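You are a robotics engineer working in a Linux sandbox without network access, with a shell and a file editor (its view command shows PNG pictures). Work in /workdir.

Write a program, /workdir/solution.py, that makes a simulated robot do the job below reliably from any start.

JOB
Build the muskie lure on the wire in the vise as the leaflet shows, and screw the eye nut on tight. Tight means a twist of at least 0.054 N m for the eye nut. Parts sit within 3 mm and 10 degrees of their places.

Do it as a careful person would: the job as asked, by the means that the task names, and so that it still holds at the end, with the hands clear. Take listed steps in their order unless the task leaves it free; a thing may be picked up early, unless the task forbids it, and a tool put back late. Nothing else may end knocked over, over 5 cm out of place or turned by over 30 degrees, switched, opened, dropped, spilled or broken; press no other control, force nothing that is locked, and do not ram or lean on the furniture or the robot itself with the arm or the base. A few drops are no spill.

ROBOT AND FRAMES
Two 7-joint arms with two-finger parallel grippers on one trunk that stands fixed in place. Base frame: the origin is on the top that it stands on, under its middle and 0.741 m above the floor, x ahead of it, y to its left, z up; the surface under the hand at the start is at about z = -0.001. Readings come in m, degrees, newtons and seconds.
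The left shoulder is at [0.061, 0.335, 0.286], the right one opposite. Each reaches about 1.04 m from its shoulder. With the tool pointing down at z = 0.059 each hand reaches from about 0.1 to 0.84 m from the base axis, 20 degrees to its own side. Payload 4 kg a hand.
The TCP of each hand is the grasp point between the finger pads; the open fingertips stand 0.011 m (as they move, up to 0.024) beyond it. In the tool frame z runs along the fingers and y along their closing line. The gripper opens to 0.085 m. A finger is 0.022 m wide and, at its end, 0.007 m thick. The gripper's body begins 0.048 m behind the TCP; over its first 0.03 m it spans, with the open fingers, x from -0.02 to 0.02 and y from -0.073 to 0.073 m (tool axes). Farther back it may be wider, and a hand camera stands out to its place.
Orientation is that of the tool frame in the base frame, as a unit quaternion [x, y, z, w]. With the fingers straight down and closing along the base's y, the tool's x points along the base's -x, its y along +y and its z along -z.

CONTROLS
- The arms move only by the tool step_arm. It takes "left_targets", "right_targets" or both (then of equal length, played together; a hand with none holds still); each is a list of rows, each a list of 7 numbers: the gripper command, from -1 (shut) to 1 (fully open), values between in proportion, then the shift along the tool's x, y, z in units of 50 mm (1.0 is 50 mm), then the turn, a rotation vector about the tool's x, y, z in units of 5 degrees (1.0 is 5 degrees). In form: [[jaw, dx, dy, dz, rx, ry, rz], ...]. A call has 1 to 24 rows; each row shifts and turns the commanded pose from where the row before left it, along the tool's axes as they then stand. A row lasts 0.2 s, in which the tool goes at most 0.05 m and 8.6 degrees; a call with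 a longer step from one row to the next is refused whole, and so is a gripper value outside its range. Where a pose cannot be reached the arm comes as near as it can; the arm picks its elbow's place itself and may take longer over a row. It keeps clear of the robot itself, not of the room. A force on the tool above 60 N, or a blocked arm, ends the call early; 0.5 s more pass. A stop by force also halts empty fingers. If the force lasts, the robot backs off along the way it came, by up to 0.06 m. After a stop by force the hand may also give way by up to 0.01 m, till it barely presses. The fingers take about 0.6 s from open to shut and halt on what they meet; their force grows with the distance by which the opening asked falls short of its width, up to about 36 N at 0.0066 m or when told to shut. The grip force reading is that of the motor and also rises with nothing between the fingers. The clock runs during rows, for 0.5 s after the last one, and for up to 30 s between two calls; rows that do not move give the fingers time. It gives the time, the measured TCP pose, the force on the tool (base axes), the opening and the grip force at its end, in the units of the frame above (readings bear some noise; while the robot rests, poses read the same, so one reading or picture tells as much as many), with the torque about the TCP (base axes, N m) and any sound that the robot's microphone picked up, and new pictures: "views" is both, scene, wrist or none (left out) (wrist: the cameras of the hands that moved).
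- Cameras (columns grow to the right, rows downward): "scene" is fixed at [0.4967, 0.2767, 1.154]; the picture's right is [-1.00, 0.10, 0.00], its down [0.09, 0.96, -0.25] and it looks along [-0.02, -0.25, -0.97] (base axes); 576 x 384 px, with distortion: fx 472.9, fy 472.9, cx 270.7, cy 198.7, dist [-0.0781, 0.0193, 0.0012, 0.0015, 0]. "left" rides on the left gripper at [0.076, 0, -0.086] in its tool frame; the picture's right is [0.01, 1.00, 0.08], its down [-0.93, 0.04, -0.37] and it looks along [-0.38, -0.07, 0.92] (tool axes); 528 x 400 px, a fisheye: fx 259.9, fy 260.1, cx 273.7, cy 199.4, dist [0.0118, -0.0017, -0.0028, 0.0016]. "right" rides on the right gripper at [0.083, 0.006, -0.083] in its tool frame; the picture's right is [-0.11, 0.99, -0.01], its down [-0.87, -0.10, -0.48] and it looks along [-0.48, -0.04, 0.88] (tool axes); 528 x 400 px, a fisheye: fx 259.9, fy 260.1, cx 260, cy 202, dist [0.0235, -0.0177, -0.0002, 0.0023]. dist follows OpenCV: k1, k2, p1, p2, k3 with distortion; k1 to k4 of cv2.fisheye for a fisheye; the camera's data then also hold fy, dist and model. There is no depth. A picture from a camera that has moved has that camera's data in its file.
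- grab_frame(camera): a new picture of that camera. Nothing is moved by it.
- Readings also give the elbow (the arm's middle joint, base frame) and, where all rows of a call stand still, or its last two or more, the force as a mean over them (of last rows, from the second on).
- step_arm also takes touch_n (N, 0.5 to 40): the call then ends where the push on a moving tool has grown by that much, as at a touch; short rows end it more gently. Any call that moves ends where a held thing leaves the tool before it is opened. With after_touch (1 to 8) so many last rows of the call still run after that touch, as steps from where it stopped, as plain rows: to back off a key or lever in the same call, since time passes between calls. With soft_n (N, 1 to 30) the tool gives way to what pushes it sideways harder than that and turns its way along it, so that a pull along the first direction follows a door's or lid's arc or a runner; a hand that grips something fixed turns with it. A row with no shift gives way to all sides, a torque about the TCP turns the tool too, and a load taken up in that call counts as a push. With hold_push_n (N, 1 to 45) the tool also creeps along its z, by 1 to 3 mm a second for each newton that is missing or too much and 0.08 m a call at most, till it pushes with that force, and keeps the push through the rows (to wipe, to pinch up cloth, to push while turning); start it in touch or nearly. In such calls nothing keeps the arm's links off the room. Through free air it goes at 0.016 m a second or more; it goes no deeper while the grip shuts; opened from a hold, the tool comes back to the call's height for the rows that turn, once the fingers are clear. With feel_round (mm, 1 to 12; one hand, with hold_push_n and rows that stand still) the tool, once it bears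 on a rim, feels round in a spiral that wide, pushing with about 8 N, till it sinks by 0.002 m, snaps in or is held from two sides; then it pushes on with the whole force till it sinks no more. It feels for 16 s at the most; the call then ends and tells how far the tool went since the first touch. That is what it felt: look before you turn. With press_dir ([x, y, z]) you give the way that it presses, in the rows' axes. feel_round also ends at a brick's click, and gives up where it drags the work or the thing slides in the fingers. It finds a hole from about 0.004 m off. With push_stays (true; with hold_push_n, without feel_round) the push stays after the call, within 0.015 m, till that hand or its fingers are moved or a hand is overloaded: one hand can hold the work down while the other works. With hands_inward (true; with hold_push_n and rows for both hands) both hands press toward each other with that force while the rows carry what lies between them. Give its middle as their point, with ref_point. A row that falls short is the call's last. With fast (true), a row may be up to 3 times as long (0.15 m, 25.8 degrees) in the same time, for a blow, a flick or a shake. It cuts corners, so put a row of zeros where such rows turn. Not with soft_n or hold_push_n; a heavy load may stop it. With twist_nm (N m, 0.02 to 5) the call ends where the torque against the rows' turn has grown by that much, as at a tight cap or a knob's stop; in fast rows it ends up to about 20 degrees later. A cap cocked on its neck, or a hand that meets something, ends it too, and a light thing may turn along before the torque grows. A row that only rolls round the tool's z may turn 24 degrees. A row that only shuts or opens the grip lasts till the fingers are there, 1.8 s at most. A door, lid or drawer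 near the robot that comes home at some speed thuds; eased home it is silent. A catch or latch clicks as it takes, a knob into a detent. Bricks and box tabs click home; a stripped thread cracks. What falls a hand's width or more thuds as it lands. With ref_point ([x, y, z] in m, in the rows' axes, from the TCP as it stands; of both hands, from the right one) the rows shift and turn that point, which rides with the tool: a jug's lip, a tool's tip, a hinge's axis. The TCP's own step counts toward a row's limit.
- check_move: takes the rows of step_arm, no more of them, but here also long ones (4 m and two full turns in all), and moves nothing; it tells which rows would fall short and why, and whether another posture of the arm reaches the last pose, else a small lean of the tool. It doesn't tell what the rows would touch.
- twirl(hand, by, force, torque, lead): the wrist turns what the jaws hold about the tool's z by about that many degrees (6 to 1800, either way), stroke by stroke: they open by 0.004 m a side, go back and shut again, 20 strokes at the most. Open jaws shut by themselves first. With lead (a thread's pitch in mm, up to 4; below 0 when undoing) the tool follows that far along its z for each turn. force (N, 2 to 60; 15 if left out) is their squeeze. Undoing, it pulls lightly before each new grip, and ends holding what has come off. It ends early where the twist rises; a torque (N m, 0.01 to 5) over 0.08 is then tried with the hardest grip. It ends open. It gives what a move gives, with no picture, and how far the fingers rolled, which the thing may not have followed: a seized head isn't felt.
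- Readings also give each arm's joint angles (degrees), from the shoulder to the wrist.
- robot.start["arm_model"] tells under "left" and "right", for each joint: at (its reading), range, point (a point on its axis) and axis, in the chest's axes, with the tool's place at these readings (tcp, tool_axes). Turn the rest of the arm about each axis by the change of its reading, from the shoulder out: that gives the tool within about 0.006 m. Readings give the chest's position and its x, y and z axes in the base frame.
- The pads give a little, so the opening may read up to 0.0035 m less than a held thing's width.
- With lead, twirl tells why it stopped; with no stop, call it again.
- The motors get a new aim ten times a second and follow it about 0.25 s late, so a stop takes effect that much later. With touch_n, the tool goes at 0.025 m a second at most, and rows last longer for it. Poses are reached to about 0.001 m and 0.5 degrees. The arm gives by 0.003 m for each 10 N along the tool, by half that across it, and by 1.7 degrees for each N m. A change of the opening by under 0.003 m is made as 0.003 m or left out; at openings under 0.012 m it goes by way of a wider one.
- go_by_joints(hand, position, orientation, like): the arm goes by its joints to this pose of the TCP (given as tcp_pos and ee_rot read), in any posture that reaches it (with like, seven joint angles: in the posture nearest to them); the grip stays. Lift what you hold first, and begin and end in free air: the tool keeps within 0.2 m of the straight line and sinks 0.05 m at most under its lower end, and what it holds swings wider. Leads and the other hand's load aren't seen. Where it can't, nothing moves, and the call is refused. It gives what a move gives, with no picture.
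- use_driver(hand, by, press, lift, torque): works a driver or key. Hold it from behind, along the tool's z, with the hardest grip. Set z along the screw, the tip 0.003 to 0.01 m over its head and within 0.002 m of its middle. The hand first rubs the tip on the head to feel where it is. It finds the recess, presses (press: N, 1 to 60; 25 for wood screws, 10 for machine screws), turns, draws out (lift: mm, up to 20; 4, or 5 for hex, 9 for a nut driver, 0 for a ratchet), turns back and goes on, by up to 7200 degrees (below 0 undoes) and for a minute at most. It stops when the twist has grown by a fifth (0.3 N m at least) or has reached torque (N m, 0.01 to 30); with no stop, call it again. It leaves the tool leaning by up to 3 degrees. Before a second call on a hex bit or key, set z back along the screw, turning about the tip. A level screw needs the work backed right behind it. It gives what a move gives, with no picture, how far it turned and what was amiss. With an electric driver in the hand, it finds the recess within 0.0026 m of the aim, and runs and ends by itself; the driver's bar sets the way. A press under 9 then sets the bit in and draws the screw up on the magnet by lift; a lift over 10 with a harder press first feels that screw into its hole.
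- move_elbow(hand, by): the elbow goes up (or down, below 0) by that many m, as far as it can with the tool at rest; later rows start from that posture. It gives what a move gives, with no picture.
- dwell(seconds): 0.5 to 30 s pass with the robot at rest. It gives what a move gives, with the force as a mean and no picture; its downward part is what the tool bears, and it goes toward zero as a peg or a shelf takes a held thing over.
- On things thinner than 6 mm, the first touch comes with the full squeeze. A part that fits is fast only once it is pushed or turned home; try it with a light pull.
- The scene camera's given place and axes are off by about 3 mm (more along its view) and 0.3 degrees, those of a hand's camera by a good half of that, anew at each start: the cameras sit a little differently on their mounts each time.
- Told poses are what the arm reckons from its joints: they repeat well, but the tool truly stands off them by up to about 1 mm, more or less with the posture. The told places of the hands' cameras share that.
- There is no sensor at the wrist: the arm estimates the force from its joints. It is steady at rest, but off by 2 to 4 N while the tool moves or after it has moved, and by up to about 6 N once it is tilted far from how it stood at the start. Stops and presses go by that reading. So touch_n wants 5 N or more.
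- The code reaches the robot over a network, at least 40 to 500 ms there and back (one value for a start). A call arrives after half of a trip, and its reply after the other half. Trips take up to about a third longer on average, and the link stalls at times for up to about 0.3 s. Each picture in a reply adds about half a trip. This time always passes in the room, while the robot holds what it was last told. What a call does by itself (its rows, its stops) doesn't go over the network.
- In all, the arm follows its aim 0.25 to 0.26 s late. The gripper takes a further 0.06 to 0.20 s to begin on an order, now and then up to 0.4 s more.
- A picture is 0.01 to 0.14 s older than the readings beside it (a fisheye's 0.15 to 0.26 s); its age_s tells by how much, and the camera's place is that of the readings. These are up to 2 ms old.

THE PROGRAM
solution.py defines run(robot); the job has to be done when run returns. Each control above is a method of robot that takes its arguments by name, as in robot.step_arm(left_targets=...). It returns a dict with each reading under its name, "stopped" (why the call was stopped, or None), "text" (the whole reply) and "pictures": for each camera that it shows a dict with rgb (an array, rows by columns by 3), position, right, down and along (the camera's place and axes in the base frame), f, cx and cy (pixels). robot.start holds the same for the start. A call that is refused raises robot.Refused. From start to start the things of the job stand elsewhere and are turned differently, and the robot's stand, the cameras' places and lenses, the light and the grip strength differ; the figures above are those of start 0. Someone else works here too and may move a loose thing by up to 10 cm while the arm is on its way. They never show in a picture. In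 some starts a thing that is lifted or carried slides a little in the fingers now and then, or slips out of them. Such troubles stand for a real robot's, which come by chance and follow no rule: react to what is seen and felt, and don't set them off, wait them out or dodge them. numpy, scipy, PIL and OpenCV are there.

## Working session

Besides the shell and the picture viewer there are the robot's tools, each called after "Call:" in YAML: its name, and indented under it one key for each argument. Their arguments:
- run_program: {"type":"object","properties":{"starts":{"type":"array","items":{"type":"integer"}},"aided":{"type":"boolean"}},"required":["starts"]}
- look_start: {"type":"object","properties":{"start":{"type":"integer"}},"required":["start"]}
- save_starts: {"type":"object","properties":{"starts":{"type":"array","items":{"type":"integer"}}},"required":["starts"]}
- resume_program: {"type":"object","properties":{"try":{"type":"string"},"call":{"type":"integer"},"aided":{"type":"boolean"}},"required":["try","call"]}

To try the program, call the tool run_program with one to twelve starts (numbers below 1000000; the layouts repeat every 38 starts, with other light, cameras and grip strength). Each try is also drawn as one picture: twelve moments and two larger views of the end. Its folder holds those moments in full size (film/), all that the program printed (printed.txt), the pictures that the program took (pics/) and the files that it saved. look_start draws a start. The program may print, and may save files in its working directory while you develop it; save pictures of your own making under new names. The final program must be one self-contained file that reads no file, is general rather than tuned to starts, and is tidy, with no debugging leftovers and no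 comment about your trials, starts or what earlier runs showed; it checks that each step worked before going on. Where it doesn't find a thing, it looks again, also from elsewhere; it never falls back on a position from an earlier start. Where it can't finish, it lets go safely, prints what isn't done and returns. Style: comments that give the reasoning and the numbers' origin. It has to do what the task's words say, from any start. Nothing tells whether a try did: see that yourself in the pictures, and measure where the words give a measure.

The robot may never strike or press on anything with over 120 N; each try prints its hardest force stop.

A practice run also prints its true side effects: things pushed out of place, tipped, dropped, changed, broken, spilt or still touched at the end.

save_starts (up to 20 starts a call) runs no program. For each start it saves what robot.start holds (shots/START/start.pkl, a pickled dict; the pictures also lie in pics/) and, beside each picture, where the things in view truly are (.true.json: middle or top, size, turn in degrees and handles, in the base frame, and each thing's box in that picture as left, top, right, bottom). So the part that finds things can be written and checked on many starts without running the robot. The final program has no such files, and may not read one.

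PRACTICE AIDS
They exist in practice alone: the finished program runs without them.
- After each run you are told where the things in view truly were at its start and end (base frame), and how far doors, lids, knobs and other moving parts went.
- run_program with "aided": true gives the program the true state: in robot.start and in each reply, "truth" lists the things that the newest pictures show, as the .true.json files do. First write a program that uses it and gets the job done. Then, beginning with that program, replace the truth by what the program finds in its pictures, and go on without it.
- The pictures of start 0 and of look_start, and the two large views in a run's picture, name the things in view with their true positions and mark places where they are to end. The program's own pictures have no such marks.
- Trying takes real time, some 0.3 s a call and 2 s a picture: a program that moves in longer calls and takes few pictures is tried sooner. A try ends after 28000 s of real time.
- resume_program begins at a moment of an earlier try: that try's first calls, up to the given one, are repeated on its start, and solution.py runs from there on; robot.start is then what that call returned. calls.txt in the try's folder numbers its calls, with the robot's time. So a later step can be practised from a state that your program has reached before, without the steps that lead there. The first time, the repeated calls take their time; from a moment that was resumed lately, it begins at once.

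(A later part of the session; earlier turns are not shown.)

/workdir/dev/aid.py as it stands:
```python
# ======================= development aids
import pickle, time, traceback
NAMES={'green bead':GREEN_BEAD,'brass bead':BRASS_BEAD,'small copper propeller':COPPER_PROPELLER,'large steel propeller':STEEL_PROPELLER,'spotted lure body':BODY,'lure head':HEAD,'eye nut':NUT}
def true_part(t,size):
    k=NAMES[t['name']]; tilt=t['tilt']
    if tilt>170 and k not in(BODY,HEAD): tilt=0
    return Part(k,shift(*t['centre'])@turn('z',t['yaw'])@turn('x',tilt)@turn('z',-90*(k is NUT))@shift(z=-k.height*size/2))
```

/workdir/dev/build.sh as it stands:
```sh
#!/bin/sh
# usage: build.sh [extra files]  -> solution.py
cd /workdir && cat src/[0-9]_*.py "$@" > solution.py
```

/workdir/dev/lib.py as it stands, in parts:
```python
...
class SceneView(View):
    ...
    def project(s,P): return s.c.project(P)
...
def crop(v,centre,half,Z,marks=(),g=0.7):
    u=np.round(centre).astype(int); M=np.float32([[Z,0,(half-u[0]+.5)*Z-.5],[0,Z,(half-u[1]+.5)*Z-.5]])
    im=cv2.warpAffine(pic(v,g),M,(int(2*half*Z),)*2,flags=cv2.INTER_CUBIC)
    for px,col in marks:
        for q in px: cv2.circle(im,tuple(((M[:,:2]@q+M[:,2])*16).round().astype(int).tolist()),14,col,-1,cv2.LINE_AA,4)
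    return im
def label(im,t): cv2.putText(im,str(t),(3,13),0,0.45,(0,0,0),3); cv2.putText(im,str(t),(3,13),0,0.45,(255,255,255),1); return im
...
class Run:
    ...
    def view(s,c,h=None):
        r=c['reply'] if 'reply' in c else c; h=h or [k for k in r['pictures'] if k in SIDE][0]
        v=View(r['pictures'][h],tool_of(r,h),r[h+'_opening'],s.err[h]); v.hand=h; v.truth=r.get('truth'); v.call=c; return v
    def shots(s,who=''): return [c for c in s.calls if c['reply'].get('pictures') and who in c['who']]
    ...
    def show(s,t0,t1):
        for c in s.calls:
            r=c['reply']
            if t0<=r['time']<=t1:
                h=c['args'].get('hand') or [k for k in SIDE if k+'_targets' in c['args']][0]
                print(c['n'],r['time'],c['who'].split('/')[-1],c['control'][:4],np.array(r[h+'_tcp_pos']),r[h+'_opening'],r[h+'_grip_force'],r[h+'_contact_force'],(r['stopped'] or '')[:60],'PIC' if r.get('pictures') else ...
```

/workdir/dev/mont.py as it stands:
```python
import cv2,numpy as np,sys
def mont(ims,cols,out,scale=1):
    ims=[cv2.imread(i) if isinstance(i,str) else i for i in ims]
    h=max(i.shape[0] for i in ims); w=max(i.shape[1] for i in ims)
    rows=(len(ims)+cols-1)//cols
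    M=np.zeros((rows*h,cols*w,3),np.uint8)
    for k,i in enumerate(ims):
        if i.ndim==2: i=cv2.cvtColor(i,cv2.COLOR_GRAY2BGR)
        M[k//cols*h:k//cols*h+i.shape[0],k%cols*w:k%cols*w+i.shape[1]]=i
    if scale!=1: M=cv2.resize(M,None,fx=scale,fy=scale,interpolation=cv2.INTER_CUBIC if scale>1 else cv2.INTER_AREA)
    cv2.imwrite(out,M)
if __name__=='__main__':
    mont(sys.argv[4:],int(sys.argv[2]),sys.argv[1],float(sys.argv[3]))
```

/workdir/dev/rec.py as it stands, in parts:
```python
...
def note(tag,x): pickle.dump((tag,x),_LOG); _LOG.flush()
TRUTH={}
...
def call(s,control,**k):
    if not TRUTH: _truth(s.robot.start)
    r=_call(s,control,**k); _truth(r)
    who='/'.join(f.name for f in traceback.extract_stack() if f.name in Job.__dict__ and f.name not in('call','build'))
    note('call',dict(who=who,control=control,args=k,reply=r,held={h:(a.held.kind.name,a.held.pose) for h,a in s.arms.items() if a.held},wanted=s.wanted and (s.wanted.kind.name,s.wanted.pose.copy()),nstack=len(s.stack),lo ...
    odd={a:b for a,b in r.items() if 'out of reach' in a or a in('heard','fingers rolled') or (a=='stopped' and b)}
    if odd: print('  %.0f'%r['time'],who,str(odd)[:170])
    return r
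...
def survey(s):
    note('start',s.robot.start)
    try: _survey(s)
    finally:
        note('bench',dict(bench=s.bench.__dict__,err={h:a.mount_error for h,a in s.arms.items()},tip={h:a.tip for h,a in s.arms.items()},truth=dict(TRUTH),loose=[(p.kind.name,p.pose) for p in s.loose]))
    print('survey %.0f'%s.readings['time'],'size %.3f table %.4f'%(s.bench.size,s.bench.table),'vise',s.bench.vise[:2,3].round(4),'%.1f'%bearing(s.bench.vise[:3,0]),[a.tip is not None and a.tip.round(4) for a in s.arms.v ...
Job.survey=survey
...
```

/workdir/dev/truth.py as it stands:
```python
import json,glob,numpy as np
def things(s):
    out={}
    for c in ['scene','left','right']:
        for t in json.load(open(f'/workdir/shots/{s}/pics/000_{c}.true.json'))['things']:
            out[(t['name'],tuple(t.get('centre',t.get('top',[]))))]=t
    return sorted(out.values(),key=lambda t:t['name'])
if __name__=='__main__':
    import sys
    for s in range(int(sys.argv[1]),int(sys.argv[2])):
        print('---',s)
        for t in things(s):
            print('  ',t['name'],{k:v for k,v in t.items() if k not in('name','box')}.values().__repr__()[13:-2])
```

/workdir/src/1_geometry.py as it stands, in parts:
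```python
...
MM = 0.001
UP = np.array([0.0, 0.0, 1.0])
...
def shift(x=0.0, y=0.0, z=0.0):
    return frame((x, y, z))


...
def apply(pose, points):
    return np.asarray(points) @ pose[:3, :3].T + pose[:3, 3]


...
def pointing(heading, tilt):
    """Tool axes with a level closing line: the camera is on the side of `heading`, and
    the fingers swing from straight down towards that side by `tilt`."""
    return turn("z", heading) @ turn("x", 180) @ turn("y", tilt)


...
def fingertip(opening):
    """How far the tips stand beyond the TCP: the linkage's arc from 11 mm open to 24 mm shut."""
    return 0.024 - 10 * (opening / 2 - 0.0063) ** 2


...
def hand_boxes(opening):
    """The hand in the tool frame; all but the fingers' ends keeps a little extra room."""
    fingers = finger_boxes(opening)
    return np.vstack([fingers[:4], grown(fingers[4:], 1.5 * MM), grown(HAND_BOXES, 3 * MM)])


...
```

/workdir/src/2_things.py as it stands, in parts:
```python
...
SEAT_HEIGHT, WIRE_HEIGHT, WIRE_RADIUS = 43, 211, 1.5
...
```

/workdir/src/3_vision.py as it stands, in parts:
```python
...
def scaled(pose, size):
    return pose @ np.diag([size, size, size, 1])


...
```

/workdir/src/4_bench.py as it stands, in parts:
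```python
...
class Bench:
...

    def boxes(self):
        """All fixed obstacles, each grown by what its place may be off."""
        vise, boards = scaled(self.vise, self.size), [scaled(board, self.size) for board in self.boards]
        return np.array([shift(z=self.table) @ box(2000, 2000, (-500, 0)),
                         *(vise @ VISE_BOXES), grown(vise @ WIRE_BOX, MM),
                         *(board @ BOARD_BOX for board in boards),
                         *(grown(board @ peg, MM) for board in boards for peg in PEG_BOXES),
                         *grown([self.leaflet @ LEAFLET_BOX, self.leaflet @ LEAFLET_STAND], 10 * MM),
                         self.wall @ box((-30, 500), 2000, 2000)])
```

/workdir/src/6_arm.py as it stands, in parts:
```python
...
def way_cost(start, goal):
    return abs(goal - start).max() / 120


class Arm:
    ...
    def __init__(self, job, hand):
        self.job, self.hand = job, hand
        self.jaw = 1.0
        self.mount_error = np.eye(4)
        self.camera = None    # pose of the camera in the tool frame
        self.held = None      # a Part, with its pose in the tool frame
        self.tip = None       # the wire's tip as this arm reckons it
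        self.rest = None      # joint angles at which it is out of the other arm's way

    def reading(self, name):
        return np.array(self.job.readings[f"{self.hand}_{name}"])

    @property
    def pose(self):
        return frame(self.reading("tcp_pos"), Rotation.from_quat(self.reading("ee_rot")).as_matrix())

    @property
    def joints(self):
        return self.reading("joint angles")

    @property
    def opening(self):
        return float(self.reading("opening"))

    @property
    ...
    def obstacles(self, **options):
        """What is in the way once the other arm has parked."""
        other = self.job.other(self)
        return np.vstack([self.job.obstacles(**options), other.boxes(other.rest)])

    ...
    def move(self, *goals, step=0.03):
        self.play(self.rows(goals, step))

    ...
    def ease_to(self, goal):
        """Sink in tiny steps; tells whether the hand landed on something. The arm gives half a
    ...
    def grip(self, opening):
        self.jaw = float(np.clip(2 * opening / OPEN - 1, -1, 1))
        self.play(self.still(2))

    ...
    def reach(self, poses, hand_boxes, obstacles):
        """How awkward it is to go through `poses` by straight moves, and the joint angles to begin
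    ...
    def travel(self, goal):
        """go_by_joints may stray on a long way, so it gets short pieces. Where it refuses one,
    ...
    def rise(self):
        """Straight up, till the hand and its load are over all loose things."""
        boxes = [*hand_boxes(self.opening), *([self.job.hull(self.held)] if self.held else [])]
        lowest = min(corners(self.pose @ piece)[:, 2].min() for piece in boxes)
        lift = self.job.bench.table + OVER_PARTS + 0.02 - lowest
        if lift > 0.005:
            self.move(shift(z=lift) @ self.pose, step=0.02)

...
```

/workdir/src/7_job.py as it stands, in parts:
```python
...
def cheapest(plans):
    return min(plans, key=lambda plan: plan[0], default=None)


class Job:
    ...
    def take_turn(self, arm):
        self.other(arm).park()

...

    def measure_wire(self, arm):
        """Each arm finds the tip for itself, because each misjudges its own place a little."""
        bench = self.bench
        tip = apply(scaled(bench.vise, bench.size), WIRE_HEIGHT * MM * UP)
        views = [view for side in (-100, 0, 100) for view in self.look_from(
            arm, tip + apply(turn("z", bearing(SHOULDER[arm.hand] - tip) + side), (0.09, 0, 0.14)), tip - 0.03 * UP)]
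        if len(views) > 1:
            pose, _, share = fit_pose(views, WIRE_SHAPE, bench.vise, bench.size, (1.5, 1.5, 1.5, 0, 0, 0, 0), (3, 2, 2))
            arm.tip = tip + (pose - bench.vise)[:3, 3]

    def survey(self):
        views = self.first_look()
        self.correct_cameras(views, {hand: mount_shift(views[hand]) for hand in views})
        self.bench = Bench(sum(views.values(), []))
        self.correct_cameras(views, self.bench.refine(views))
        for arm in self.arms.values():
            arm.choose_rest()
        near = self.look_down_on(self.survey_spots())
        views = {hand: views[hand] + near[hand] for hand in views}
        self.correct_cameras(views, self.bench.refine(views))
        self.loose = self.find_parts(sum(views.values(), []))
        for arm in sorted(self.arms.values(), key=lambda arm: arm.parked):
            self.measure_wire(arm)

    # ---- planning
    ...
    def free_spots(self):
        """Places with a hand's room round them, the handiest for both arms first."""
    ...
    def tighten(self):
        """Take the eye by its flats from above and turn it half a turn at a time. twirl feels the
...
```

Call:
run_program:
  starts: [0,1,2,3,7,8]
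  aided: true

```text
start 0: the program ran to its end; ended at 992 s after 427 calls; force stops 0; side effects: none; picture: runs/021_start0/film.png
truly, at the start (base frame, m): green bead middle [0.436, -0.132, 0.006], turned 153.0 degrees; small copper propeller middle [0.568, -0.031, 0.005], turned -23.0 degrees; brass bead middle [0.689, -0.081, 0.005], turned -142.0 degrees; spotted lure body middle [0.532, -0.285, 0.035], turned -43.0 degrees; brass bead middle [0.356, -0.089, 0.005], turned -89.0 degrees; lure head middle [0.482, -0.112, 0.025], turned 149.0 degrees; large steel propeller middle [0.333, 0.081, 0.02], turned -137.0 degrees; eye nut middle [0.817, -0.257, 0.005], turned -2.0 degrees; peg board middle [0.369, 0.066, 0.021], turned 160.0 degrees; lure leaflet middle [0.216, -0.209, 0.133], turned 155.0 degrees
truly, at the end (base frame, m): green bead middle [0.515, -0.113, 0.05], turned 160.0 degrees; small copper propeller middle [0.515, -0.113, 0.063], turned -35.0 degrees; brass bead middle [0.515, -0.114, 0.075], turned -153.0 degrees; spotted lure body middle [0.516, -0.114, 0.116], turned -46.0 degrees; lure head middle [0.515, -0.113, 0.179], turned 12.0 degrees; large steel propeller middle [0.515, -0.113, 0.201], turned 148.0 degrees; eye nut middle [0.515, -0.113, 0.225], turned 19.0 degrees
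survey 158 size 1.022 table -0.0009 vise [ 0.515  -0.1126] 147.4 [array([ 0.5149, -0.1138,  0.2152]), array([ 0.5149, -0.1125,  0.2147])]
158 pick red head left 345 60 cost 5.4
   laid [ 0.54   0.06  -0.001] lean 0
232 pick green bead right 315 60 cost 4.0
   seated [([0.515, -0.113, 0.05], 160.0, 0)] exp 0.0502
312 pick copper propeller right 180 35 cost 7.1
   seated [([0.515, -0.113, 0.063], -35.0, 0)] exp 0.0635
379 pick brass bead right 330 53 cost 3.4
   seated [([0.515, -0.114, 0.075], -153.0, 0)] exp 0.0752
441 pick spotted body right 270 -44 cost 3.2
   seated [([0.515, -0.114, 0.117], -46.0, 0)] exp 0.1166
501 pick brass bead right 315 25 cost 2.6
   seated [([0.515, -0.114, 0.075], -153.0, 0), ([0.515, -0.113, 0.158], -89.0, 0)] exp 0.1580
554 pick red head right 315 25 cost 1.8
   seated [([0.515, -0.113, 0.179], 12.0, 0)] exp 0.1789
604 pick steel propeller right 0 0 cost 4.1
   seated [([0.515, -0.113, 0.201], 148.0, 0)] exp 0.2004
660 pick eye nut right 345 44 cost 8.9
   seated [([0.515, -0.113, 0.229], 52.0, 0)] exp 0.2302
  753 tighten {'fingers rolled': 222.0}
  768 tighten {'fingers rolled': 143.0}
  785 tighten {'fingers rolled': 181.0}
  801 tighten {'fingers rolled': 181.0}
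  818 tighten {'fingers rolled': 175.0}
  834 tighten {'fingers rolled': 183.0}
  850 tighten {'fingers rolled': 181.0}
  866 tighten {'fingers rolled': 174.0}
  883 tighten {'fingers rolled': 184.0}
  899 tighten {'fingers rolled': 181.0}
  915 tighten {'fingers rolled': 175.0}
  932 tighten {'fingers rolled': 183.0}
  948 tighten {'fingers rolled': 182.0}
  964 tighten {'fingers rolled': 175.0}
  983 tighten {'stopped': 'the twist at the wrist rose to the torque asked for', 'fingers rolled': 21.0}

start 1: the program ran to its end; ended at 951 s after 441 calls; force stops 0; side effects: none; picture: runs/021_start1/film.png
truly, at the start (base frame, m): green bead middle [0.303, 0.098, -0.002], turned -67.0 degrees; small copper propeller middle [0.177, 0.414, 0.011], turned -37.0 degrees; brass bead middle [0.188, 0.206, -0.004], turned -125.0 degrees; spotted lure body middle [0.281, -0.149, 0.026], turned 158.0 degrees; brass bead middle [0.302, 0.061, -0.004], turned -107.0 degrees; lure head middle [0.275, 0.446, 0.02], turned 26.0 degrees; large steel propeller middle [0.374, 0.017, 0.011], turned -109.0 degrees; eye nut middle [0.277, 0.232, -0.004], turned 33.0 degrees; lure leaflet middle [0.612, -0.106, 0.13], turned -87.0 degrees; peg board middle [0.251, 0.374, 0.002], turned -73.0 degrees
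truly, at the end (base frame, m): green bead middle [0.256, 0.162, 0.04], turned -51.0 degrees; small copper propeller middle [0.256, 0.162, 0.053], turned -87.0 degrees; brass bead middle [0.256, 0.162, 0.065], turned -125.0 degrees; spotted lure body middle [0.256, 0.162, 0.106], turned -129.0 degrees; brass bead middle [0.305, 0.059, -0.004], turned -114.0 degrees; lure head middle [0.257, 0.161, 0.157], turned 43.0 degrees; large steel propeller middle [0.257, 0.162, 0.178], turned -83.0 degrees; eye nut middle [0.257, 0.162, 0.213], turned 69.0 degrees
survey 165 size 1.006 table -0.0101 vise [0.2565 0.1615] 99.5 [array([0.2569, 0.1621, 0.2017]), array([0.2566, 0.1618, 0.2019])]
165 pick green bead left 210 60 cost 4.8
   seated [([0.256, 0.162, 0.04], -51.0, 0)] exp 0.0402
226 pick copper propeller right 0 44 cost 6.6
   seated [([0.256, 0.162, 0.053], -87.0, 0)] exp 0.0532
298 pick brass bead right 0 53 cost 5.7
   seated [([0.256, 0.162, 0.065], -125.0, 0)] exp 0.0648
360 pick spotted body right 300 44 cost 3.7
   seated [([0.256, 0.162, 0.106], -129.0, 0)] exp 0.1056
410 pick brass bead right 165 25 cost 2.7
  437 put_on/fetch/pick/pick {'stopped': 'stopped in row 4 (right hand): the held thing left the tool; the commanded pose is now the measured one'}
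TROUBLE 437 the right arm was stopped: stopped in row 4 (right hand): the held thing left the tool; the commanded pose is now the measured one
472 pick brass bead right 15 25 cost 2.7
TROUBLE 500 moved 0.107
TROUBLE no arm can take the brass bead
502 pick red head right 90 25 cost 2.6
   seated [([0.257, 0.161, 0.157], 43.0, 0)] exp 0.1559
553 pick steel propeller right 0 -12 cost 3.6
   seated [([0.257, 0.162, 0.178], -83.0, 0)] exp 0.1770
593 pick eye nut left 135 44 cost 12.4
   laid [ 0.434  0.065 -0.001] lean 100
670 pick eye nut right 0 25 cost 4.6
   seated [([0.257, 0.162, 0.216], -142.0, 0)] exp 0.2166
  762 tighten {'fingers rolled': 162.0}
  777 tighten {'fingers rolled': 144.0}
  792 tighten {'fingers rolled': 179.0}
  808 tighten {'fingers rolled': 178.0}
  824 tighten {'fingers rolled': 178.0}
  839 tighten {'fingers rolled': 181.0}
  854 tighten {'fingers rolled': 178.0}
  870 tighten {'fingers rolled': 181.0}
  885 tighten {'fingers rolled': 179.0}
  900 tighten {'fingers rolled': 181.0}
  916 tighten {'fingers rolled': 179.0}
  940 tighten {'stopped': 'the twist at the wrist rose to the torque asked for', 'fingers rolled': 156.0}

start 2: the program ran to its end; ended at 774 s after 418 calls; force stops 0; side effects: none; picture: runs/021_start2/film.png
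truly, at the start (base frame, m): green bead middle [0.174, 0.046, 0.002], turned 123.0 degrees; small copper propeller middle [0.425, 0.038, 0.001], turned 160.0 degrees; brass bead middle [0.387, -0.068, 0.001], turned -14.0 degrees; spotted lure body middle [0.238, -0.065, 0.031], turned -134.0 degrees; brass bead middle [0.218, 0.051, 0.001], turned 6.0 degrees; lure head middle [0.313, 0.224, 0.025], turned 132.0 degrees; large steel propeller middle [0.045, -0.129, 0.001], turned -153.0 degrees; eye nut middle [0.372, 0.316, 0.0], turned -144.0 degrees; peg board middle [0.28, 0.212, 0.006], turned -112.0 degrees; peg board middle [0.311, -0.254, 0.017], turned -84.0 degrees; lure leaflet middle [0.573, -0.235, 0.128], turned -77.0 degrees
truly, at the end (base frame, m): green bead middle [0.275, -0.014, 0.046], turned 89.0 degrees; small copper propeller middle [0.275, -0.014, 0.059], turned 77.0 degrees; brass bead middle [0.275, -0.015, 0.071], turned -12.0 degrees; spotted lure body middle [0.275, -0.014, 0.114], turned -136.0 degrees; brass bead middle [0.275, -0.014, 0.156], turned 28.0 degrees; lure head middle [0.275, -0.015, 0.177], turned 135.0 degrees; large steel propeller middle [0.275, -0.016, 0.199], turned -90.0 degrees; eye nut middle [0.275, -0.015, 0.224], turned 52.0 degrees
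truly, parts that move: end porch window turns from 0 (shut) to 80 (open) degrees: 0 at the start, 0 to 0 on the way, 0 at the end
survey 135 size 1.035 table -0.0059 vise [ 0.2753 -0.0152] 89.7 [array([ 0.2756, -0.0151,  0.2122]), array([ 0.2746, -0.0145,  0.2126])]
135 pick green bead left 255 -44 cost 5.8
   seated [([0.275, -0.015, 0.046], 89.0, 0)] exp 0.0459
186 pick copper propeller right 0 44 cost 7.3
   seated [([0.275, -0.014, 0.06], 77.0, 0)] exp 0.0593
265 pick brass bead left 45 44 cost 3.9
   seated [([0.275, -0.015, 0.071], -12.0, 0)] exp 0.0712
324 pick spotted body left 30 44 cost 3.2
   seated [([0.275, -0.014, 0.114], -136.0, 0)] exp 0.1132
366 pick brass bead right 330 35 cost 3.1
   seated [([0.275, -0.014, 0.156], 28.0, 0)] exp 0.1551
418 pick red head right 30 0 cost 2.4
   seated [([0.275, -0.015, 0.177], 135.0, 0)] exp 0.1763
458 pick steel propeller left 180 0 cost 3.4
   seated [([0.275, -0.016, 0.199], -90.0, 0)] exp 0.1980
504 pick eye nut left 345 60 cost 8.3
   seated [([0.275, -0.015, 0.227], 103.0, 0)] exp 0.2277
  592 tighten {'fingers rolled': 239.0}
  605 tighten {'fingers rolled': 124.0}
  619 tighten {'fingers rolled': 180.0}
  634 tighten {'fingers rolled': 186.0}
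  648 tighten {'fingers rolled': 173.0}
  662 tighten {'fingers rolled': 182.0}
  677 tighten {'fingers rolled': 177.0}
  691 tighten {'fingers rolled': 185.0}
  706 tighten {'fingers rolled': 179.0}
  720 tighten {'fingers rolled': 177.0}
  734 tighten {'fingers rolled': 186.0}
  749 tighten {'fingers rolled': 181.0}
  766 tighten {'stopped': 'the twist at the wrist rose to the torque asked for', 'fingers rolled': 31.0}

start 3: the program ran to its end; ended at 718 s after 386 calls; force stops 0; side effects: none; picture: runs/021_start3/film.png
truly, at the start (base frame, m): green bead middle [0.615, 0.013, -0.002], turned 113.0 degrees; small copper propeller middle [0.332, -0.219, -0.003], turned 129.0 degrees; brass bead middle [0.373, -0.167, -0.004], turned 37.0 degrees; spotted lure body middle [0.378, -0.013, 0.024], turned -119.0 degrees; brass bead middle [0.588, -0.133, 0.01], turned 11.0 degrees; lure head middle [0.477, 0.002, 0.005], turned -30.0 degrees; large steel propeller middle [0.688, -0.005, -0.003], turned 177.0 degrees; eye nut middle [0.432, -0.042, -0.004], turned 127.0 degrees; peg board middle [0.222, -0.024, 0.002], turned 5.0 degrees
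truly, at the end (base frame, m): green bead middle [0.426, -0.105, 0.037], turned 128.0 degrees; small copper propeller middle [0.426, -0.105, 0.049], turned 173.0 degrees; brass bead middle [0.425, -0.106, 0.06], turned 62.0 degrees; spotted lure body middle [0.426, -0.106, 0.098], turned -131.0 degrees; brass bead middle [0.425, -0.105, 0.136], turned 59.0 degrees; lure head middle [0.425, -0.106, 0.155], turned -21.0 degrees; large steel propeller middle [0.426, -0.105, 0.175], turned 172.0 degrees; eye nut middle [0.426, -0.106, 0.197], turned 83.0 degrees
survey 126 size 0.930 table -0.0093 vise [ 0.4258 -0.1061] 173.8 [array([ 0.4262, -0.1057,  0.1864]), array([ 0.4257, -0.1055,  0.1869])]
126 pick green bead right 330 44 cost 3.7
   seated [([0.426, -0.106, 0.037], 128.0, 0)] exp 0.0372
183 pick copper propeller left 0 53 cost 6.2
   seated [([0.426, -0.106, 0.05], 173.0, 0)] exp 0.0493
244 pick brass bead left 345 44 cost 3.7
   seated [([0.425, -0.106, 0.06], 62.0, 0)] exp 0.0600
284 pick spotted body right 120 0 cost 2.2
   seated [([0.426, -0.106, 0.098], -131.0, 0)] exp 0.0976
339 pick brass bead right 120 25 cost 2.7
   seated [([0.425, -0.106, 0.06], 62.0, 0), ([0.425, -0.105, 0.136], 59.0, 0)] exp 0.1353
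376 pick red head right 150 25 cost 1.7
   seated [([0.425, -0.106, 0.155], -21.0, 0)] exp 0.1543
410 pick steel propeller left 0 25 cost 2.0
   seated [([0.426, -0.105, 0.175], 172.0, 0)] exp 0.1739
456 pick eye nut left 0 53 cost 5.3
   seated [([0.426, -0.106, 0.2], 116.0, 0)] exp 0.1999
  533 tighten {'fingers rolled': 173.0}
  547 tighten {'fingers rolled': 154.0}
  562 tighten {'fingers rolled': 178.0}
  576 tighten {'fingers rolled': 179.0}
  590 tighten {'fingers rolled': 179.0}
  605 tighten {'fingers rolled': 182.0}
  620 tighten {'fingers rolled': 180.0}
  634 tighten {'fingers rolled': 180.0}
  649 tighten {'fingers rolled': 179.0}
  663 tighten {'fingers rolled': 178.0}
  678 tighten {'fingers rolled': 182.0}
  692 tighten {'fingers rolled': 179.0}
  712 tighten {'stopped': 'the twist at the wrist rose to the torque asked for', 'fingers rolled': 72.0}

start 7: the program crashed; ended at 685 s after 419 calls; force stops 0; side effects: mp nut is still touched; picture: runs/021_start7/film.png
truly, at the start (base frame, m): green bead middle [0.264, 0.056, 0.0], turned 136.0 degrees; small copper propeller middle [0.437, 0.173, -0.001], turned 103.0 degrees; brass bead middle [0.281, 0.147, 0.013], turned 77.0 degrees; spotted lure body middle [0.322, 0.028, 0.03], turned -128.0 degrees; brass bead middle [0.158, -0.102, -0.001], turned -142.0 degrees; lure head middle [0.294, 0.249, 0.009], turned -48.0 degrees; large steel propeller middle [0.325, -0.224, 0.014], turned -91.0 degrees; eye nut middle [0.179, 0.043, -0.001], turned -42.0 degrees; peg board middle [0.258, -0.282, 0.015], turned -83.0 degrees; lure leaflet middle [0.629, -0.166, 0.121], turned -59.0 degrees
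truly, at the end (base frame, m): green bead middle [0.244, -0.019, 0.044], turned 94.0 degrees; small copper propeller middle [0.244, -0.018, 0.058], turned 102.0 degrees; brass bead middle [0.244, -0.018, 0.07], turned 54.0 degrees; spotted lure body middle [0.244, -0.018, 0.112], turned -124.0 degrees; brass bead middle [0.244, -0.019, 0.154], turned 177.0 degrees; lure head middle [0.244, -0.019, 0.176], turned -45.0 degrees; large steel propeller middle [0.245, -0.018, 0.198], turned -81.0 degrees; eye nut middle [0.244, -0.019, 0.225], turned -165.0 degrees; peg board middle [0.2, 0.201, 0.005], turned -82.0 degrees; peg board middle [0.258, -0.282, 0.015], turned -83.0 degrees
truly, parts that move: end porch window turns from 0 (shut) to 80 (open) degrees: 0 at the start, 0 to 0 on the way, 0 at the end
300 44 cost 3.4
   seated [([0.244, -0.018, 0.112], -124.0, 0)] exp 0.1104
401 pick brass bead left 165 25 cost 2.3
TROUBLE 433 moved 0.096
436 pick brass bead left 60 25 cost 5.2
   seated [([0.244, -0.018, 0.07], 53.0, 0), ([0.244, -0.019, 0.154], 176.0, 0)] exp 0.1525
493 pick red head right 195 0 cost 3.4
   seated [([0.244, -0.019, 0.176], -45.0, 0)] exp 0.1739
547 pick steel propeller left 180 12 cost 6.6
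   seated [([0.245, -0.018, 0.198], -81.0, 0)] exp 0.1957
602 pick eye nut left 0 25 cost 7.8
TROUBLE 680 the jaws read 0 mm, which is not the eye nut
  685 look_down_on/look_from {'stopped': 'stopped (left hand): the arm was blocked (hand on something outside); the commanded pose is now the measured one'}
Traceback (most recent call last):
  File "solution.py", line 1323, in run
    try: j.put_on(k); break
         ~~~~~~~~^^^
  File "solution.py", line 1230, in put_on
    return self.thread(*found)
           ~~~~~~~~~~~^^^^^^^^
  File "solution.py", line 1172, in thread
    self.find_tip(arm, way.yaw)
    ~~~~~~~~~~~~~^^^^^^^^^^^^^^
  File "solution.py", line 1163, in find_tip
    self.check_width(arm)
    ~~~~~~~~~~~~~~~~^^^^^
  File "solution.py", line 1148, in check_width
    raise Trouble(f"the jaws read {arm.opening / MM:.0f} mm, which is not the {arm.held.kind.name}")
<run_path>.Trouble: the jaws read 0 mm, which is not the eye nut

During handling of the above exception, another exception occurred:

Traceback (most recent call last):
  File "solution.py", line 1327, in run
    j.recover(e)
    ~~~~~~~~~^^^
  File "solution.py", line 1313, in recover
    s.look_down_on(s.survey_spots()[::2]); s.call('step_arm',left_targets=s.arms['left'].still(1),views='scene')
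    ~~~~~~~~~~~~~~^^^^^^^^^^^^^^^^^^^^^^^
  File "solution.py", line 933, in look_down_on
    for view in self.look_from(arm, spot + 0.37 * UP, spot)]
                ~~~~~~~~~~~~~~^^^^^^^^^^^^^^^^^^^^^^^^^^^^^
  File "solution.py", line 923, in look_from
    arm.travel(joints)
    ~~~~~~~~~~^^^^^^^^
  File "solution.py", line 817, in travel
    raise Trouble(f"the {self.hand} arm was stopped: {reply['stopped']}")
<run_path>.Trouble: the left arm was stopped: stopped (left hand): the arm was blocked (hand on something outside); the commanded pose is now the measured one

start 8: the program ran to its end; ended at 780 s after 464 calls; force stops 0; side effects: none; picture: runs/021_start8/film.png
truly, at the start (base frame, m): green bead middle [0.181, -0.022, 0.002], turned 101.0 degrees; small copper propeller middle [0.234, -0.146, 0.001], turned 61.0 degrees; brass bead middle [0.413, -0.056, 0.0], turned -68.0 degrees; spotted lure body middle [0.173, -0.083, 0.03], turned -144.0 degrees; brass bead middle [0.276, 0.215, 0.0], turned 74.0 degrees; lure head middle [0.475, -0.173, 0.01], turned -105.0 degrees; large steel propeller middle [0.135, -0.171, 0.001], turned -33.0 degrees; eye nut middle [0.524, -0.265, 0.0], turned 69.0 degrees; peg board middle [0.355, -0.318, 0.006], turned 176.0 degrees
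truly, at the end (base frame, m): green bead middle [0.283, -0.079, 0.044], turned 119.0 degrees; small copper propeller middle [0.282, -0.079, 0.056], turned 119.0 degrees; brass bead middle [0.283, -0.079, 0.068], turned -61.0 degrees; spotted lure body middle [0.283, -0.08, 0.108], turned -123.0 degrees; lure head middle [0.283, -0.08, 0.169], turned -74.0 degrees; large steel propeller middle [0.283, -0.08, 0.19], turned -23.0 degrees; eye nut middle [0.252, 0.006, 0.0], turned 148.0 degrees
survey 140 size 0.993 table -0.0063 vise [ 0.2825 -0.0795] 120.1 [array([ 0.2825, -0.0798,  0.2029]), array([ 0.2823, -0.0795,  0.2032])]
140 pick green bead left 195 60 cost 4.6
   seated [([0.283, -0.079, 0.044], 119.0, 0)] exp 0.0434
199 pick copper propeller left 0 -12 cost 1.1
   laid [ 0.42   0.02  -0.006] lean 0
256 pick copper propeller right 0 53 cost 4.2
   seated [([0.282, -0.079, 0.057], 119.0, 0)] exp 0.0563
312 pick brass bead right 300 53 cost 3.3
   seated [([0.283, -0.079, 0.068], -60.0, 0)] exp 0.0677
353 pick spotted body left 195 0 cost 2.9
   seated [([0.283, -0.08, 0.109], -123.0, 0)] exp 0.1079
414 pick brass bead right 135 25 cost 2.6
   seated [([0.282, -0.08, 0.149], 82.0, 0)] exp 0.1481
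464 pick red head right 135 25 cost 1.9
   seated [([0.283, -0.08, 0.17], -74.0, 0)] exp 0.1684
499 pick steel propeller left 180 0 cost 3.2
   seated [([0.282, -0.08, 0.19], -61.0, 0)] exp 0.1893
550 pick eye nut right 0 35 cost 7.0
  630 put_on/thread/find_tip {'stopped': 'stopped in row 1 (right hand): the held thing left the tool; the commanded pose is now the measured one', 'heard': 'thud'}
TROUBLE 630 the right arm was stopped: stopped in row 1 (right hand): the held thing left the tool; the commanded pose is now the measured one
667 pick eye nut left 0 25 cost 6.6
TROUBLE 682 the jaws read 14 mm, which is not the eye nut
716 pick eye nut left 0 25 cost 6.0
TROUBLE 744 the jaws read 15 mm, which is not the eye nut
```

```bash
cd /workdir/dev; sed -i "s/a in('heard','fingers rolled')/a in('heard',)/" rec.py; python3 - <<'E'
exec(open('lib.py').read())
R=Run('021_start7'); R.show(625,684); print(R.info['tip'],R.bench.size,R.bench.table)
ims=[]
for c in R.shots():
    if c['reply']['time']>602:
        v=R.view(c); ims.append(label(crop(v,v.project(apply(v.tool,(0,0,.03))),70,2.5),'%d %s'%(c['n'],c['who'].split('/')[-1])))
        print(c['n'],[(t['centre'],t['yaw'],t['tilt']) for t in v.truth if t['name']=='eye nut'])
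R=Run('021_start8'); print(R.info['tip'],R.bench.size,R.bench.table)
for c in R.shots('put_on'):
    if c['reply']['time']>550:
        v=R.view(c); ims.append(label(crop(v,v.project(apply(v.tool,(0,0,.03))),70,2.5),'%d %s'%(c['n'],c['who'].split('/')[-1])))
        print(c['n'],[(t['centre'],t['yaw'],t['tilt']) for t in v.truth if t['name']=='eye nut'])
mont(ims,5,'../view/a.png')
E
```

```text
367 626.1 pick step [0.1733 0.0388 0.1372] 0.0227 39.9 [-0.9, -1.1, 0.0]  
368 627.2 pick step [0.1733 0.0388 0.1367] 0.0227 39.9 [-1.0, -1.2, -0.4]  PIC
369 629.5 thread go_b [ 0.1828 -0.1058  0.214 ] 0.0227 40.4 [-0.8, -0.7, 1.0]  
370 632.7 thread go_b [ 0.2941 -0.2394  0.2443] 0.0227 39.9 [-1.3, 1.3, -0.2]  
371 635.2 thread go_b [ 0.3329 -0.301   0.2829] 0.0227 40.7 [-1.9, 1.8, 1.4]  
372 637.6 thread go_b [ 0.3042 -0.2756  0.2862] 0.0227 40.0 [0.0, 0.5, 2.3]  
373 640.1 thread go_b [ 0.2482 -0.1584  0.2736] 0.0227 39.7 [-2.9, -0.9, 1.9]  
374 642.0 thread go_b [ 0.262  -0.0031  0.2546] 0.0227 39.7 [-2.5, -1.7, 3.3]  
375 643.1 find_tip step [ 0.2621 -0.0032  0.2547] 0.0227 40.0 [-2.3, -1.4, 3.2]  PIC
376 644.2 find_tip step [ 0.2598 -0.001   0.2347] 0.0227 39.5 [-2.3, -0.4, 4.2]  
377 645.0 find_tip step [ 0.2597 -0.001   0.2323] 0.0227 39.5 [-2.0, -0.6, 4.3]  
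378 645.9 find_tip step [ 0.2596 -0.0009  0.231 ] 0.0227 39.5 [-2.2, -0.3, 4.7]  
379 646.7 find_tip step [ 0.2602 -0.0015  0.2309] 0.0227 39.8 [-1.0, -1.8, 7.4]  
380 647.5 find_tip step [ 0.2602 -0.0015  0.2309] 0.0227 40.0 [0.0, -1.5, 9.6]  
381 648.4 find_tip step [ 0.2603 -0.0016  0.2309] 0.0227 39.9 [-1.2, -1.1, 4.7]  
382 649.2 find_tip step [ 0.259  -0.0014  0.2428] 0.0227 40.6 [-1.9, -0.1, 1.6]  
383 650.2 find_tip step [ 0.2592 -0.0014  0.2428] 0.0227 39.6 [-1.6, -0.4, 1.6]  PIC
384 651.2 find_tip step [ 0.2634 -0.0034  0.2358] 0.0227 39.9 [-2.5, 0.6, 2.8]  
385 652.0 find_tip step [ 0.2618 -0.0042  0.2335] 0.0227 39.7 [-1.7, 0.9, 8.2]  
386 652.8 find_tip step [ 0.2617 -0.0043  0.2335] 0.0227 40.0 [-1.4, 1.4, 9.8]  
387 653.7 find_tip step [ 0.2616 -0.0043  0.2335] 0.0227 39.7 [-1.2, 1.4, 12.2]  
388 654.5 find_tip step [ 0.2615 -0.0044  0.2336] 0.0227 39.8 [-1.9, 1.0, 7.7]  
389 655.3 find_tip step [ 0.2612 -0.0041  0.2438] 0.0227 39.5 [-2.8, -1.0, 1.0]  
390 656.4 find_tip step [ 0.2613 -0.0041  0.2436] 0.0227 40.1 [-2.9, -1.3, 0.8]  PIC
391 657.3 find_tip step [ 0.2645 -0.002   0.2351] 0.0227 39.9 [-1.5, -1.5, 4.4]  
392 658.1 find_tip step [ 0.2644 -0.0032  0.234 ] 0.0227 39.5 [-1.1, -1.1, 6.6]  
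393 658.9 find_tip step [ 0.2644 -0.0031  0.234 ] 0.0227 40.1 [-1.2, -2.3, 8.8]  
394 659.8 find_tip step [ 0.2643 -0.0029  0.2339] 0.0227 39.7 [-1.3, -2.4, 11.0]  
395 660.6 find_tip step [ 0.2642 -0.0024  0.2336] 0.0227 40.1 [-1.7, -2.0, 5.9]  
396 661.4 find_tip step [ 0.2642 -0.0019  0.2442] 0.0227 39.7 [-1.8, -1.0, 1.3]  
397 662.5 find_tip step [ 0.2642 -0.0019  0.2442] 0.0227 40.1 [-1.7, -1.0, 1.2]  PIC
398 663.8 find_tip step [ 0.2607 -0.0062  0.2355] 0.0227 40.1 [-2.5, -0.3, 4.4]  
399 664.6 find_tip step [ 0.2608 -0.005   0.2334] 0.0227 40.1 [-3.1, -1.3, 7.3]  
400 665.5 find_tip step [ 0.2606 -0.0049  0.2335] 0.0227 40.1 [-3.6, -0.5, 8.9]  
401 666.3 find_tip step [ 0.2605 -0.0049  0.2334] 0.0227 39.3 [-2.6, -0.3, 13.5]  
402 667.1 find_tip step [ 0.2604 -0.005   0.2335] 0.0227 40.4 [-3.3, -1.0, 7.0]  
403 668.0 find_tip step [ 0.2601 -0.0049  0.2442] 0.0227 39.8 [-2.2, -0.7, 2.5]  
404 669.0 find_tip step [ 0.2601 -0.005   0.2442] 0.0227 40.0 [-2.4, -0.6, 2.6]  PIC
405 669.9 find_tip step [ 0.2624 -0.0037  0.2353] 0.0227 39.7 [-2.2, -0.1, 3.5]  
406 670.7 find_tip step [ 0.2626 -0.0039  0.2338] 0.0227 39.9 [-3.0, 0.9, 7.7]  
407 671.6 find_tip step [ 0.2626 -0.0039  0.2337] 0.0227 40.3 [-2.5, 1.4, 10.7]  
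408 672.4 find_tip step [ 0.2626 -0.0039  0.2337] 0.0227 39.6 [-2.3, 1.5, 13.0]  
409 673.2 find_tip step [ 0.2625 -0.004   0.2338] 0.0227 39.5 [-2.7, 1.1, 8.7]  
410 674.1 find_tip step [ 0.2626 -0.0041  0.2436] 0.0227 39.9 [-1.8, -0.1, 0.9]  
411 675.1 find_tip step [ 0.2626 -0.004   0.2436] 0.0227 39.4 [-1.8, -0.3, 0.8]  PIC
412 676.0 find_tip step [ 0.2603 -0.0016  0.2355] 0.0227 39.3 [-0.5, -0.4, 2.6]  
413 676.9 find_tip step [ 0.2613 -0.0021  0.2328] 0.0227 39.7 [-2.0, -0.1, 2.9]  
414 677.7 find_tip step [0.2649 0.0002 0.2317] 0.0 30.0 [3.4, 5.4, 5.0]  
415 678.5 find_tip step [ 0.265  -0.0001  0.2314] 0.0 29.8 [4.2, 7.1, 7.4]  
416 679.4 find_tip step [ 0.2651 -0.0001  0.2314] 0.0 30.6 [4.2, 7.6, 9.9]  
417 680.2 find_tip step [ 0.2651 -0.0002  0.2315] 0.0 29.8 [4.1, 6.9, 5.2]  
418 682.0  step [0.2654 0.     0.2315] 0.03 0.0 [-2.0, 0.2, 3.5]  
{'left': array([ 0.246 , -0.018 ,  0.2103]), 'right': array([ 0.244 , -0.0182,  0.2103])} 1.040350682484289 -0.009243032990541813
359 [([0.179, 0.043, -0.001], -42.0, 103)]
361 [([0.179, 0.043, -0.001], -42.0, 103)]
368 [([0.179, 0.044, 0.116], -43.0, 102)]
375 [([0.246, -0.019, 0.251], -49.0, 2)]
383 [([0.242, -0.017, 0.238], -49.0, 6)]
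390 [([0.245, -0.02, 0.239], -49.0, 6)]
397 [([0.247, -0.018, 0.239], -49.0, 6)]
404 [([0.244, -0.021, 0.239], -49.0, 6)]
411 [([0.246, -0.02, 0.239], -49.0, 6)]
{'left': array([ 0.2825, -0.0798,  0.2029]), 'right': array([ 0.2823, -0.0795,  0.2032])} 0.9926036955394699 -0.00627463994101738
337 [([0.524, -0.265, 0.0], 69.0, 103)]
339 [([0.524, -0.265, 0.0], 69.0, 103)]
346 [([0.524, -0.265, 0.118], 67.0, 103)]
354 [([0.283, -0.08, 0.244], -151.0, 2)]
364 [([0.285, -0.078, 0.23], -150.0, 7)]
374 [([0.282, -0.079, 0.228], -150.0, 0)]
382 [([0.283, -0.081, 0.229], -150.0, 5)]
408 [([0.256, 0.013, 0.0], 142.0, 103)]
410 [([0.256, 0.013, 0.0], 142.0, 103)]
439 [([0.255, 0.009, 0.0], 132.0, 103)]
441 [([0.255, 0.009, 0.0], 132.0, 103)]
```

View /workdir/view/a.png

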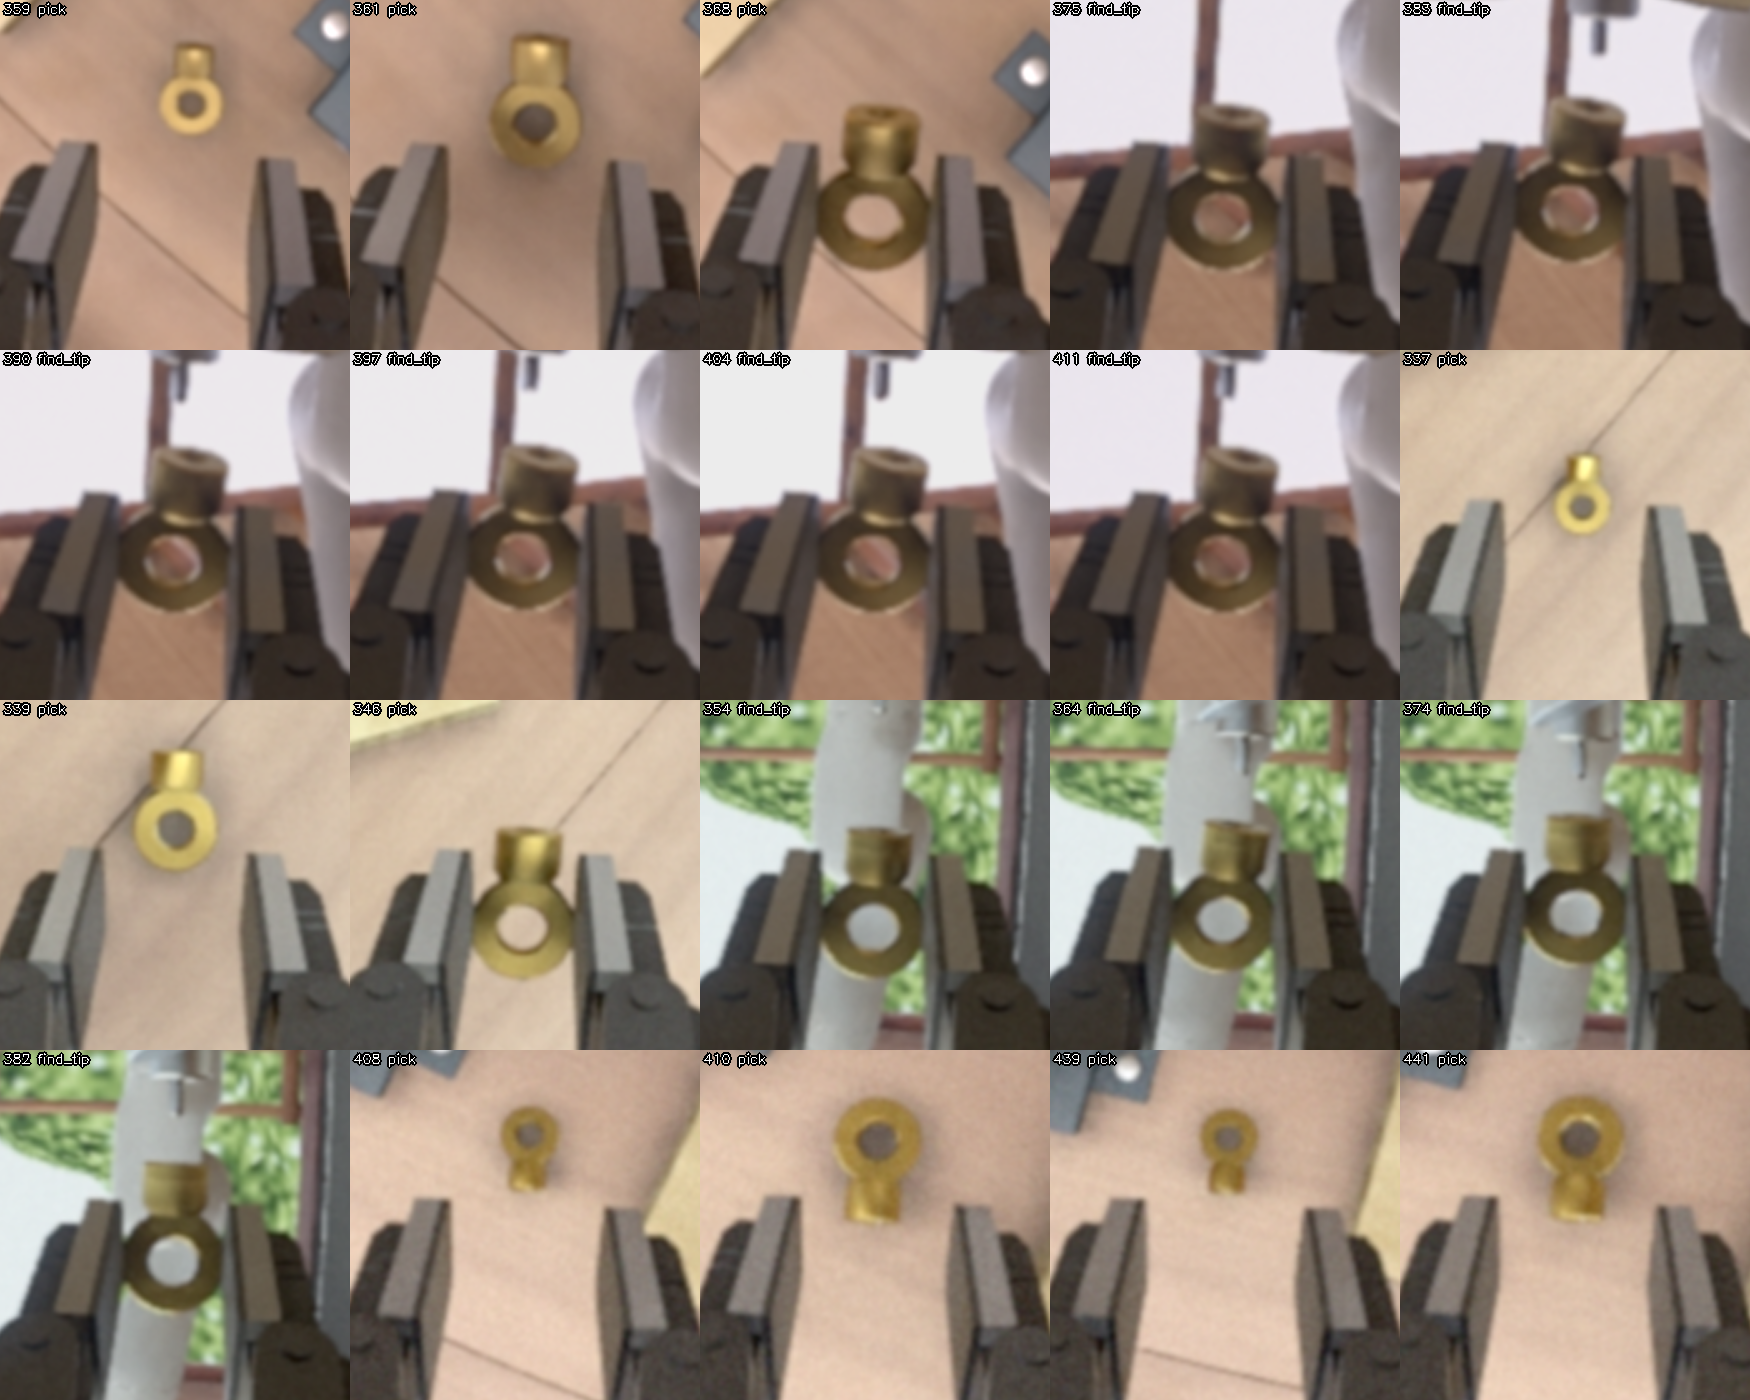

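```bash
cd /workdir; python3 - <<'E'
import re
p='src/7_job.py'; s=open(p).read()
a=s.index('    def measure_wire'); b=s.index('    def survey(self)')
s=s[:a]+s[b:]
s=s.replace("""        for arm in sorted(self.arms.values(), key=lambda arm: arm.parked):
            self.measure_wire(arm)
""","")
s=s.replace("arm.tip","self.bench.tip")
open(p,'w').write(s)
p='src/4_bench.py'; s=open(p).read()
s=s.replace("""    def boxes(self):""","""    @property
    def tip(self):
        return apply(scaled(self.vise, self.size), WIRE_HEIGHT * MM * UP)

    def boxes(self):""")
open(p,'w').write(s)
p='src/6_arm.py'; s=open(p).read()
s=s.replace("        self.tip = None       # the wire's tip as this arm reckons it\n","")
open(p,'w').write(s)
p='dev/rec.py'; s=open(p).read()
s=s.replace(",tip={h:a.tip for h,a in s.arms.items()}","").replace(",[a.tip is not None and a.tip.round(4) for a in s.arms.values()]","")
open(p,'w').write(s)
E
cat > dev/x3.py <<'E'
class AJob(Job):
    def find_parts(s,v): return [true_part(t,s.bench.size) for t in TRUTH.values() if t['name'] in NAMES]
def run(robot):
    j=AJob(robot); j.survey(); out=[]
    for arm in sorted(j.arms.values(), key=lambda arm: arm.parked):
        plans=[]
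        for spot in j.free_spots():
            for h in range(0,360,30):
                T=spot@shift(z=fingertip(0))@pointing(h,0)
                c,q=arm.reach([shift(z=.12)@T,shift(z=.002)@T],hand_boxes(0),arm.obstacles())
                if q is not None: plans.append((c+way_cost(arm.joints,q),q,T))
        _,q,T=cheapest(plans); j.take_turn(arm); arm.grip(0); arm.travel(q); arm.move(shift(z=.02)@T); arm.move(shift(z=.006)@T); arm.ease_to(shift(z=-.008)@T)
        out.append(arm.pose[2,3]-fingertip(0)); arm.rise()
    note('touch',out)
E
dev/build.sh dev/aid.py dev/rec.py dev/x3.py
```

```text
(no output)
```

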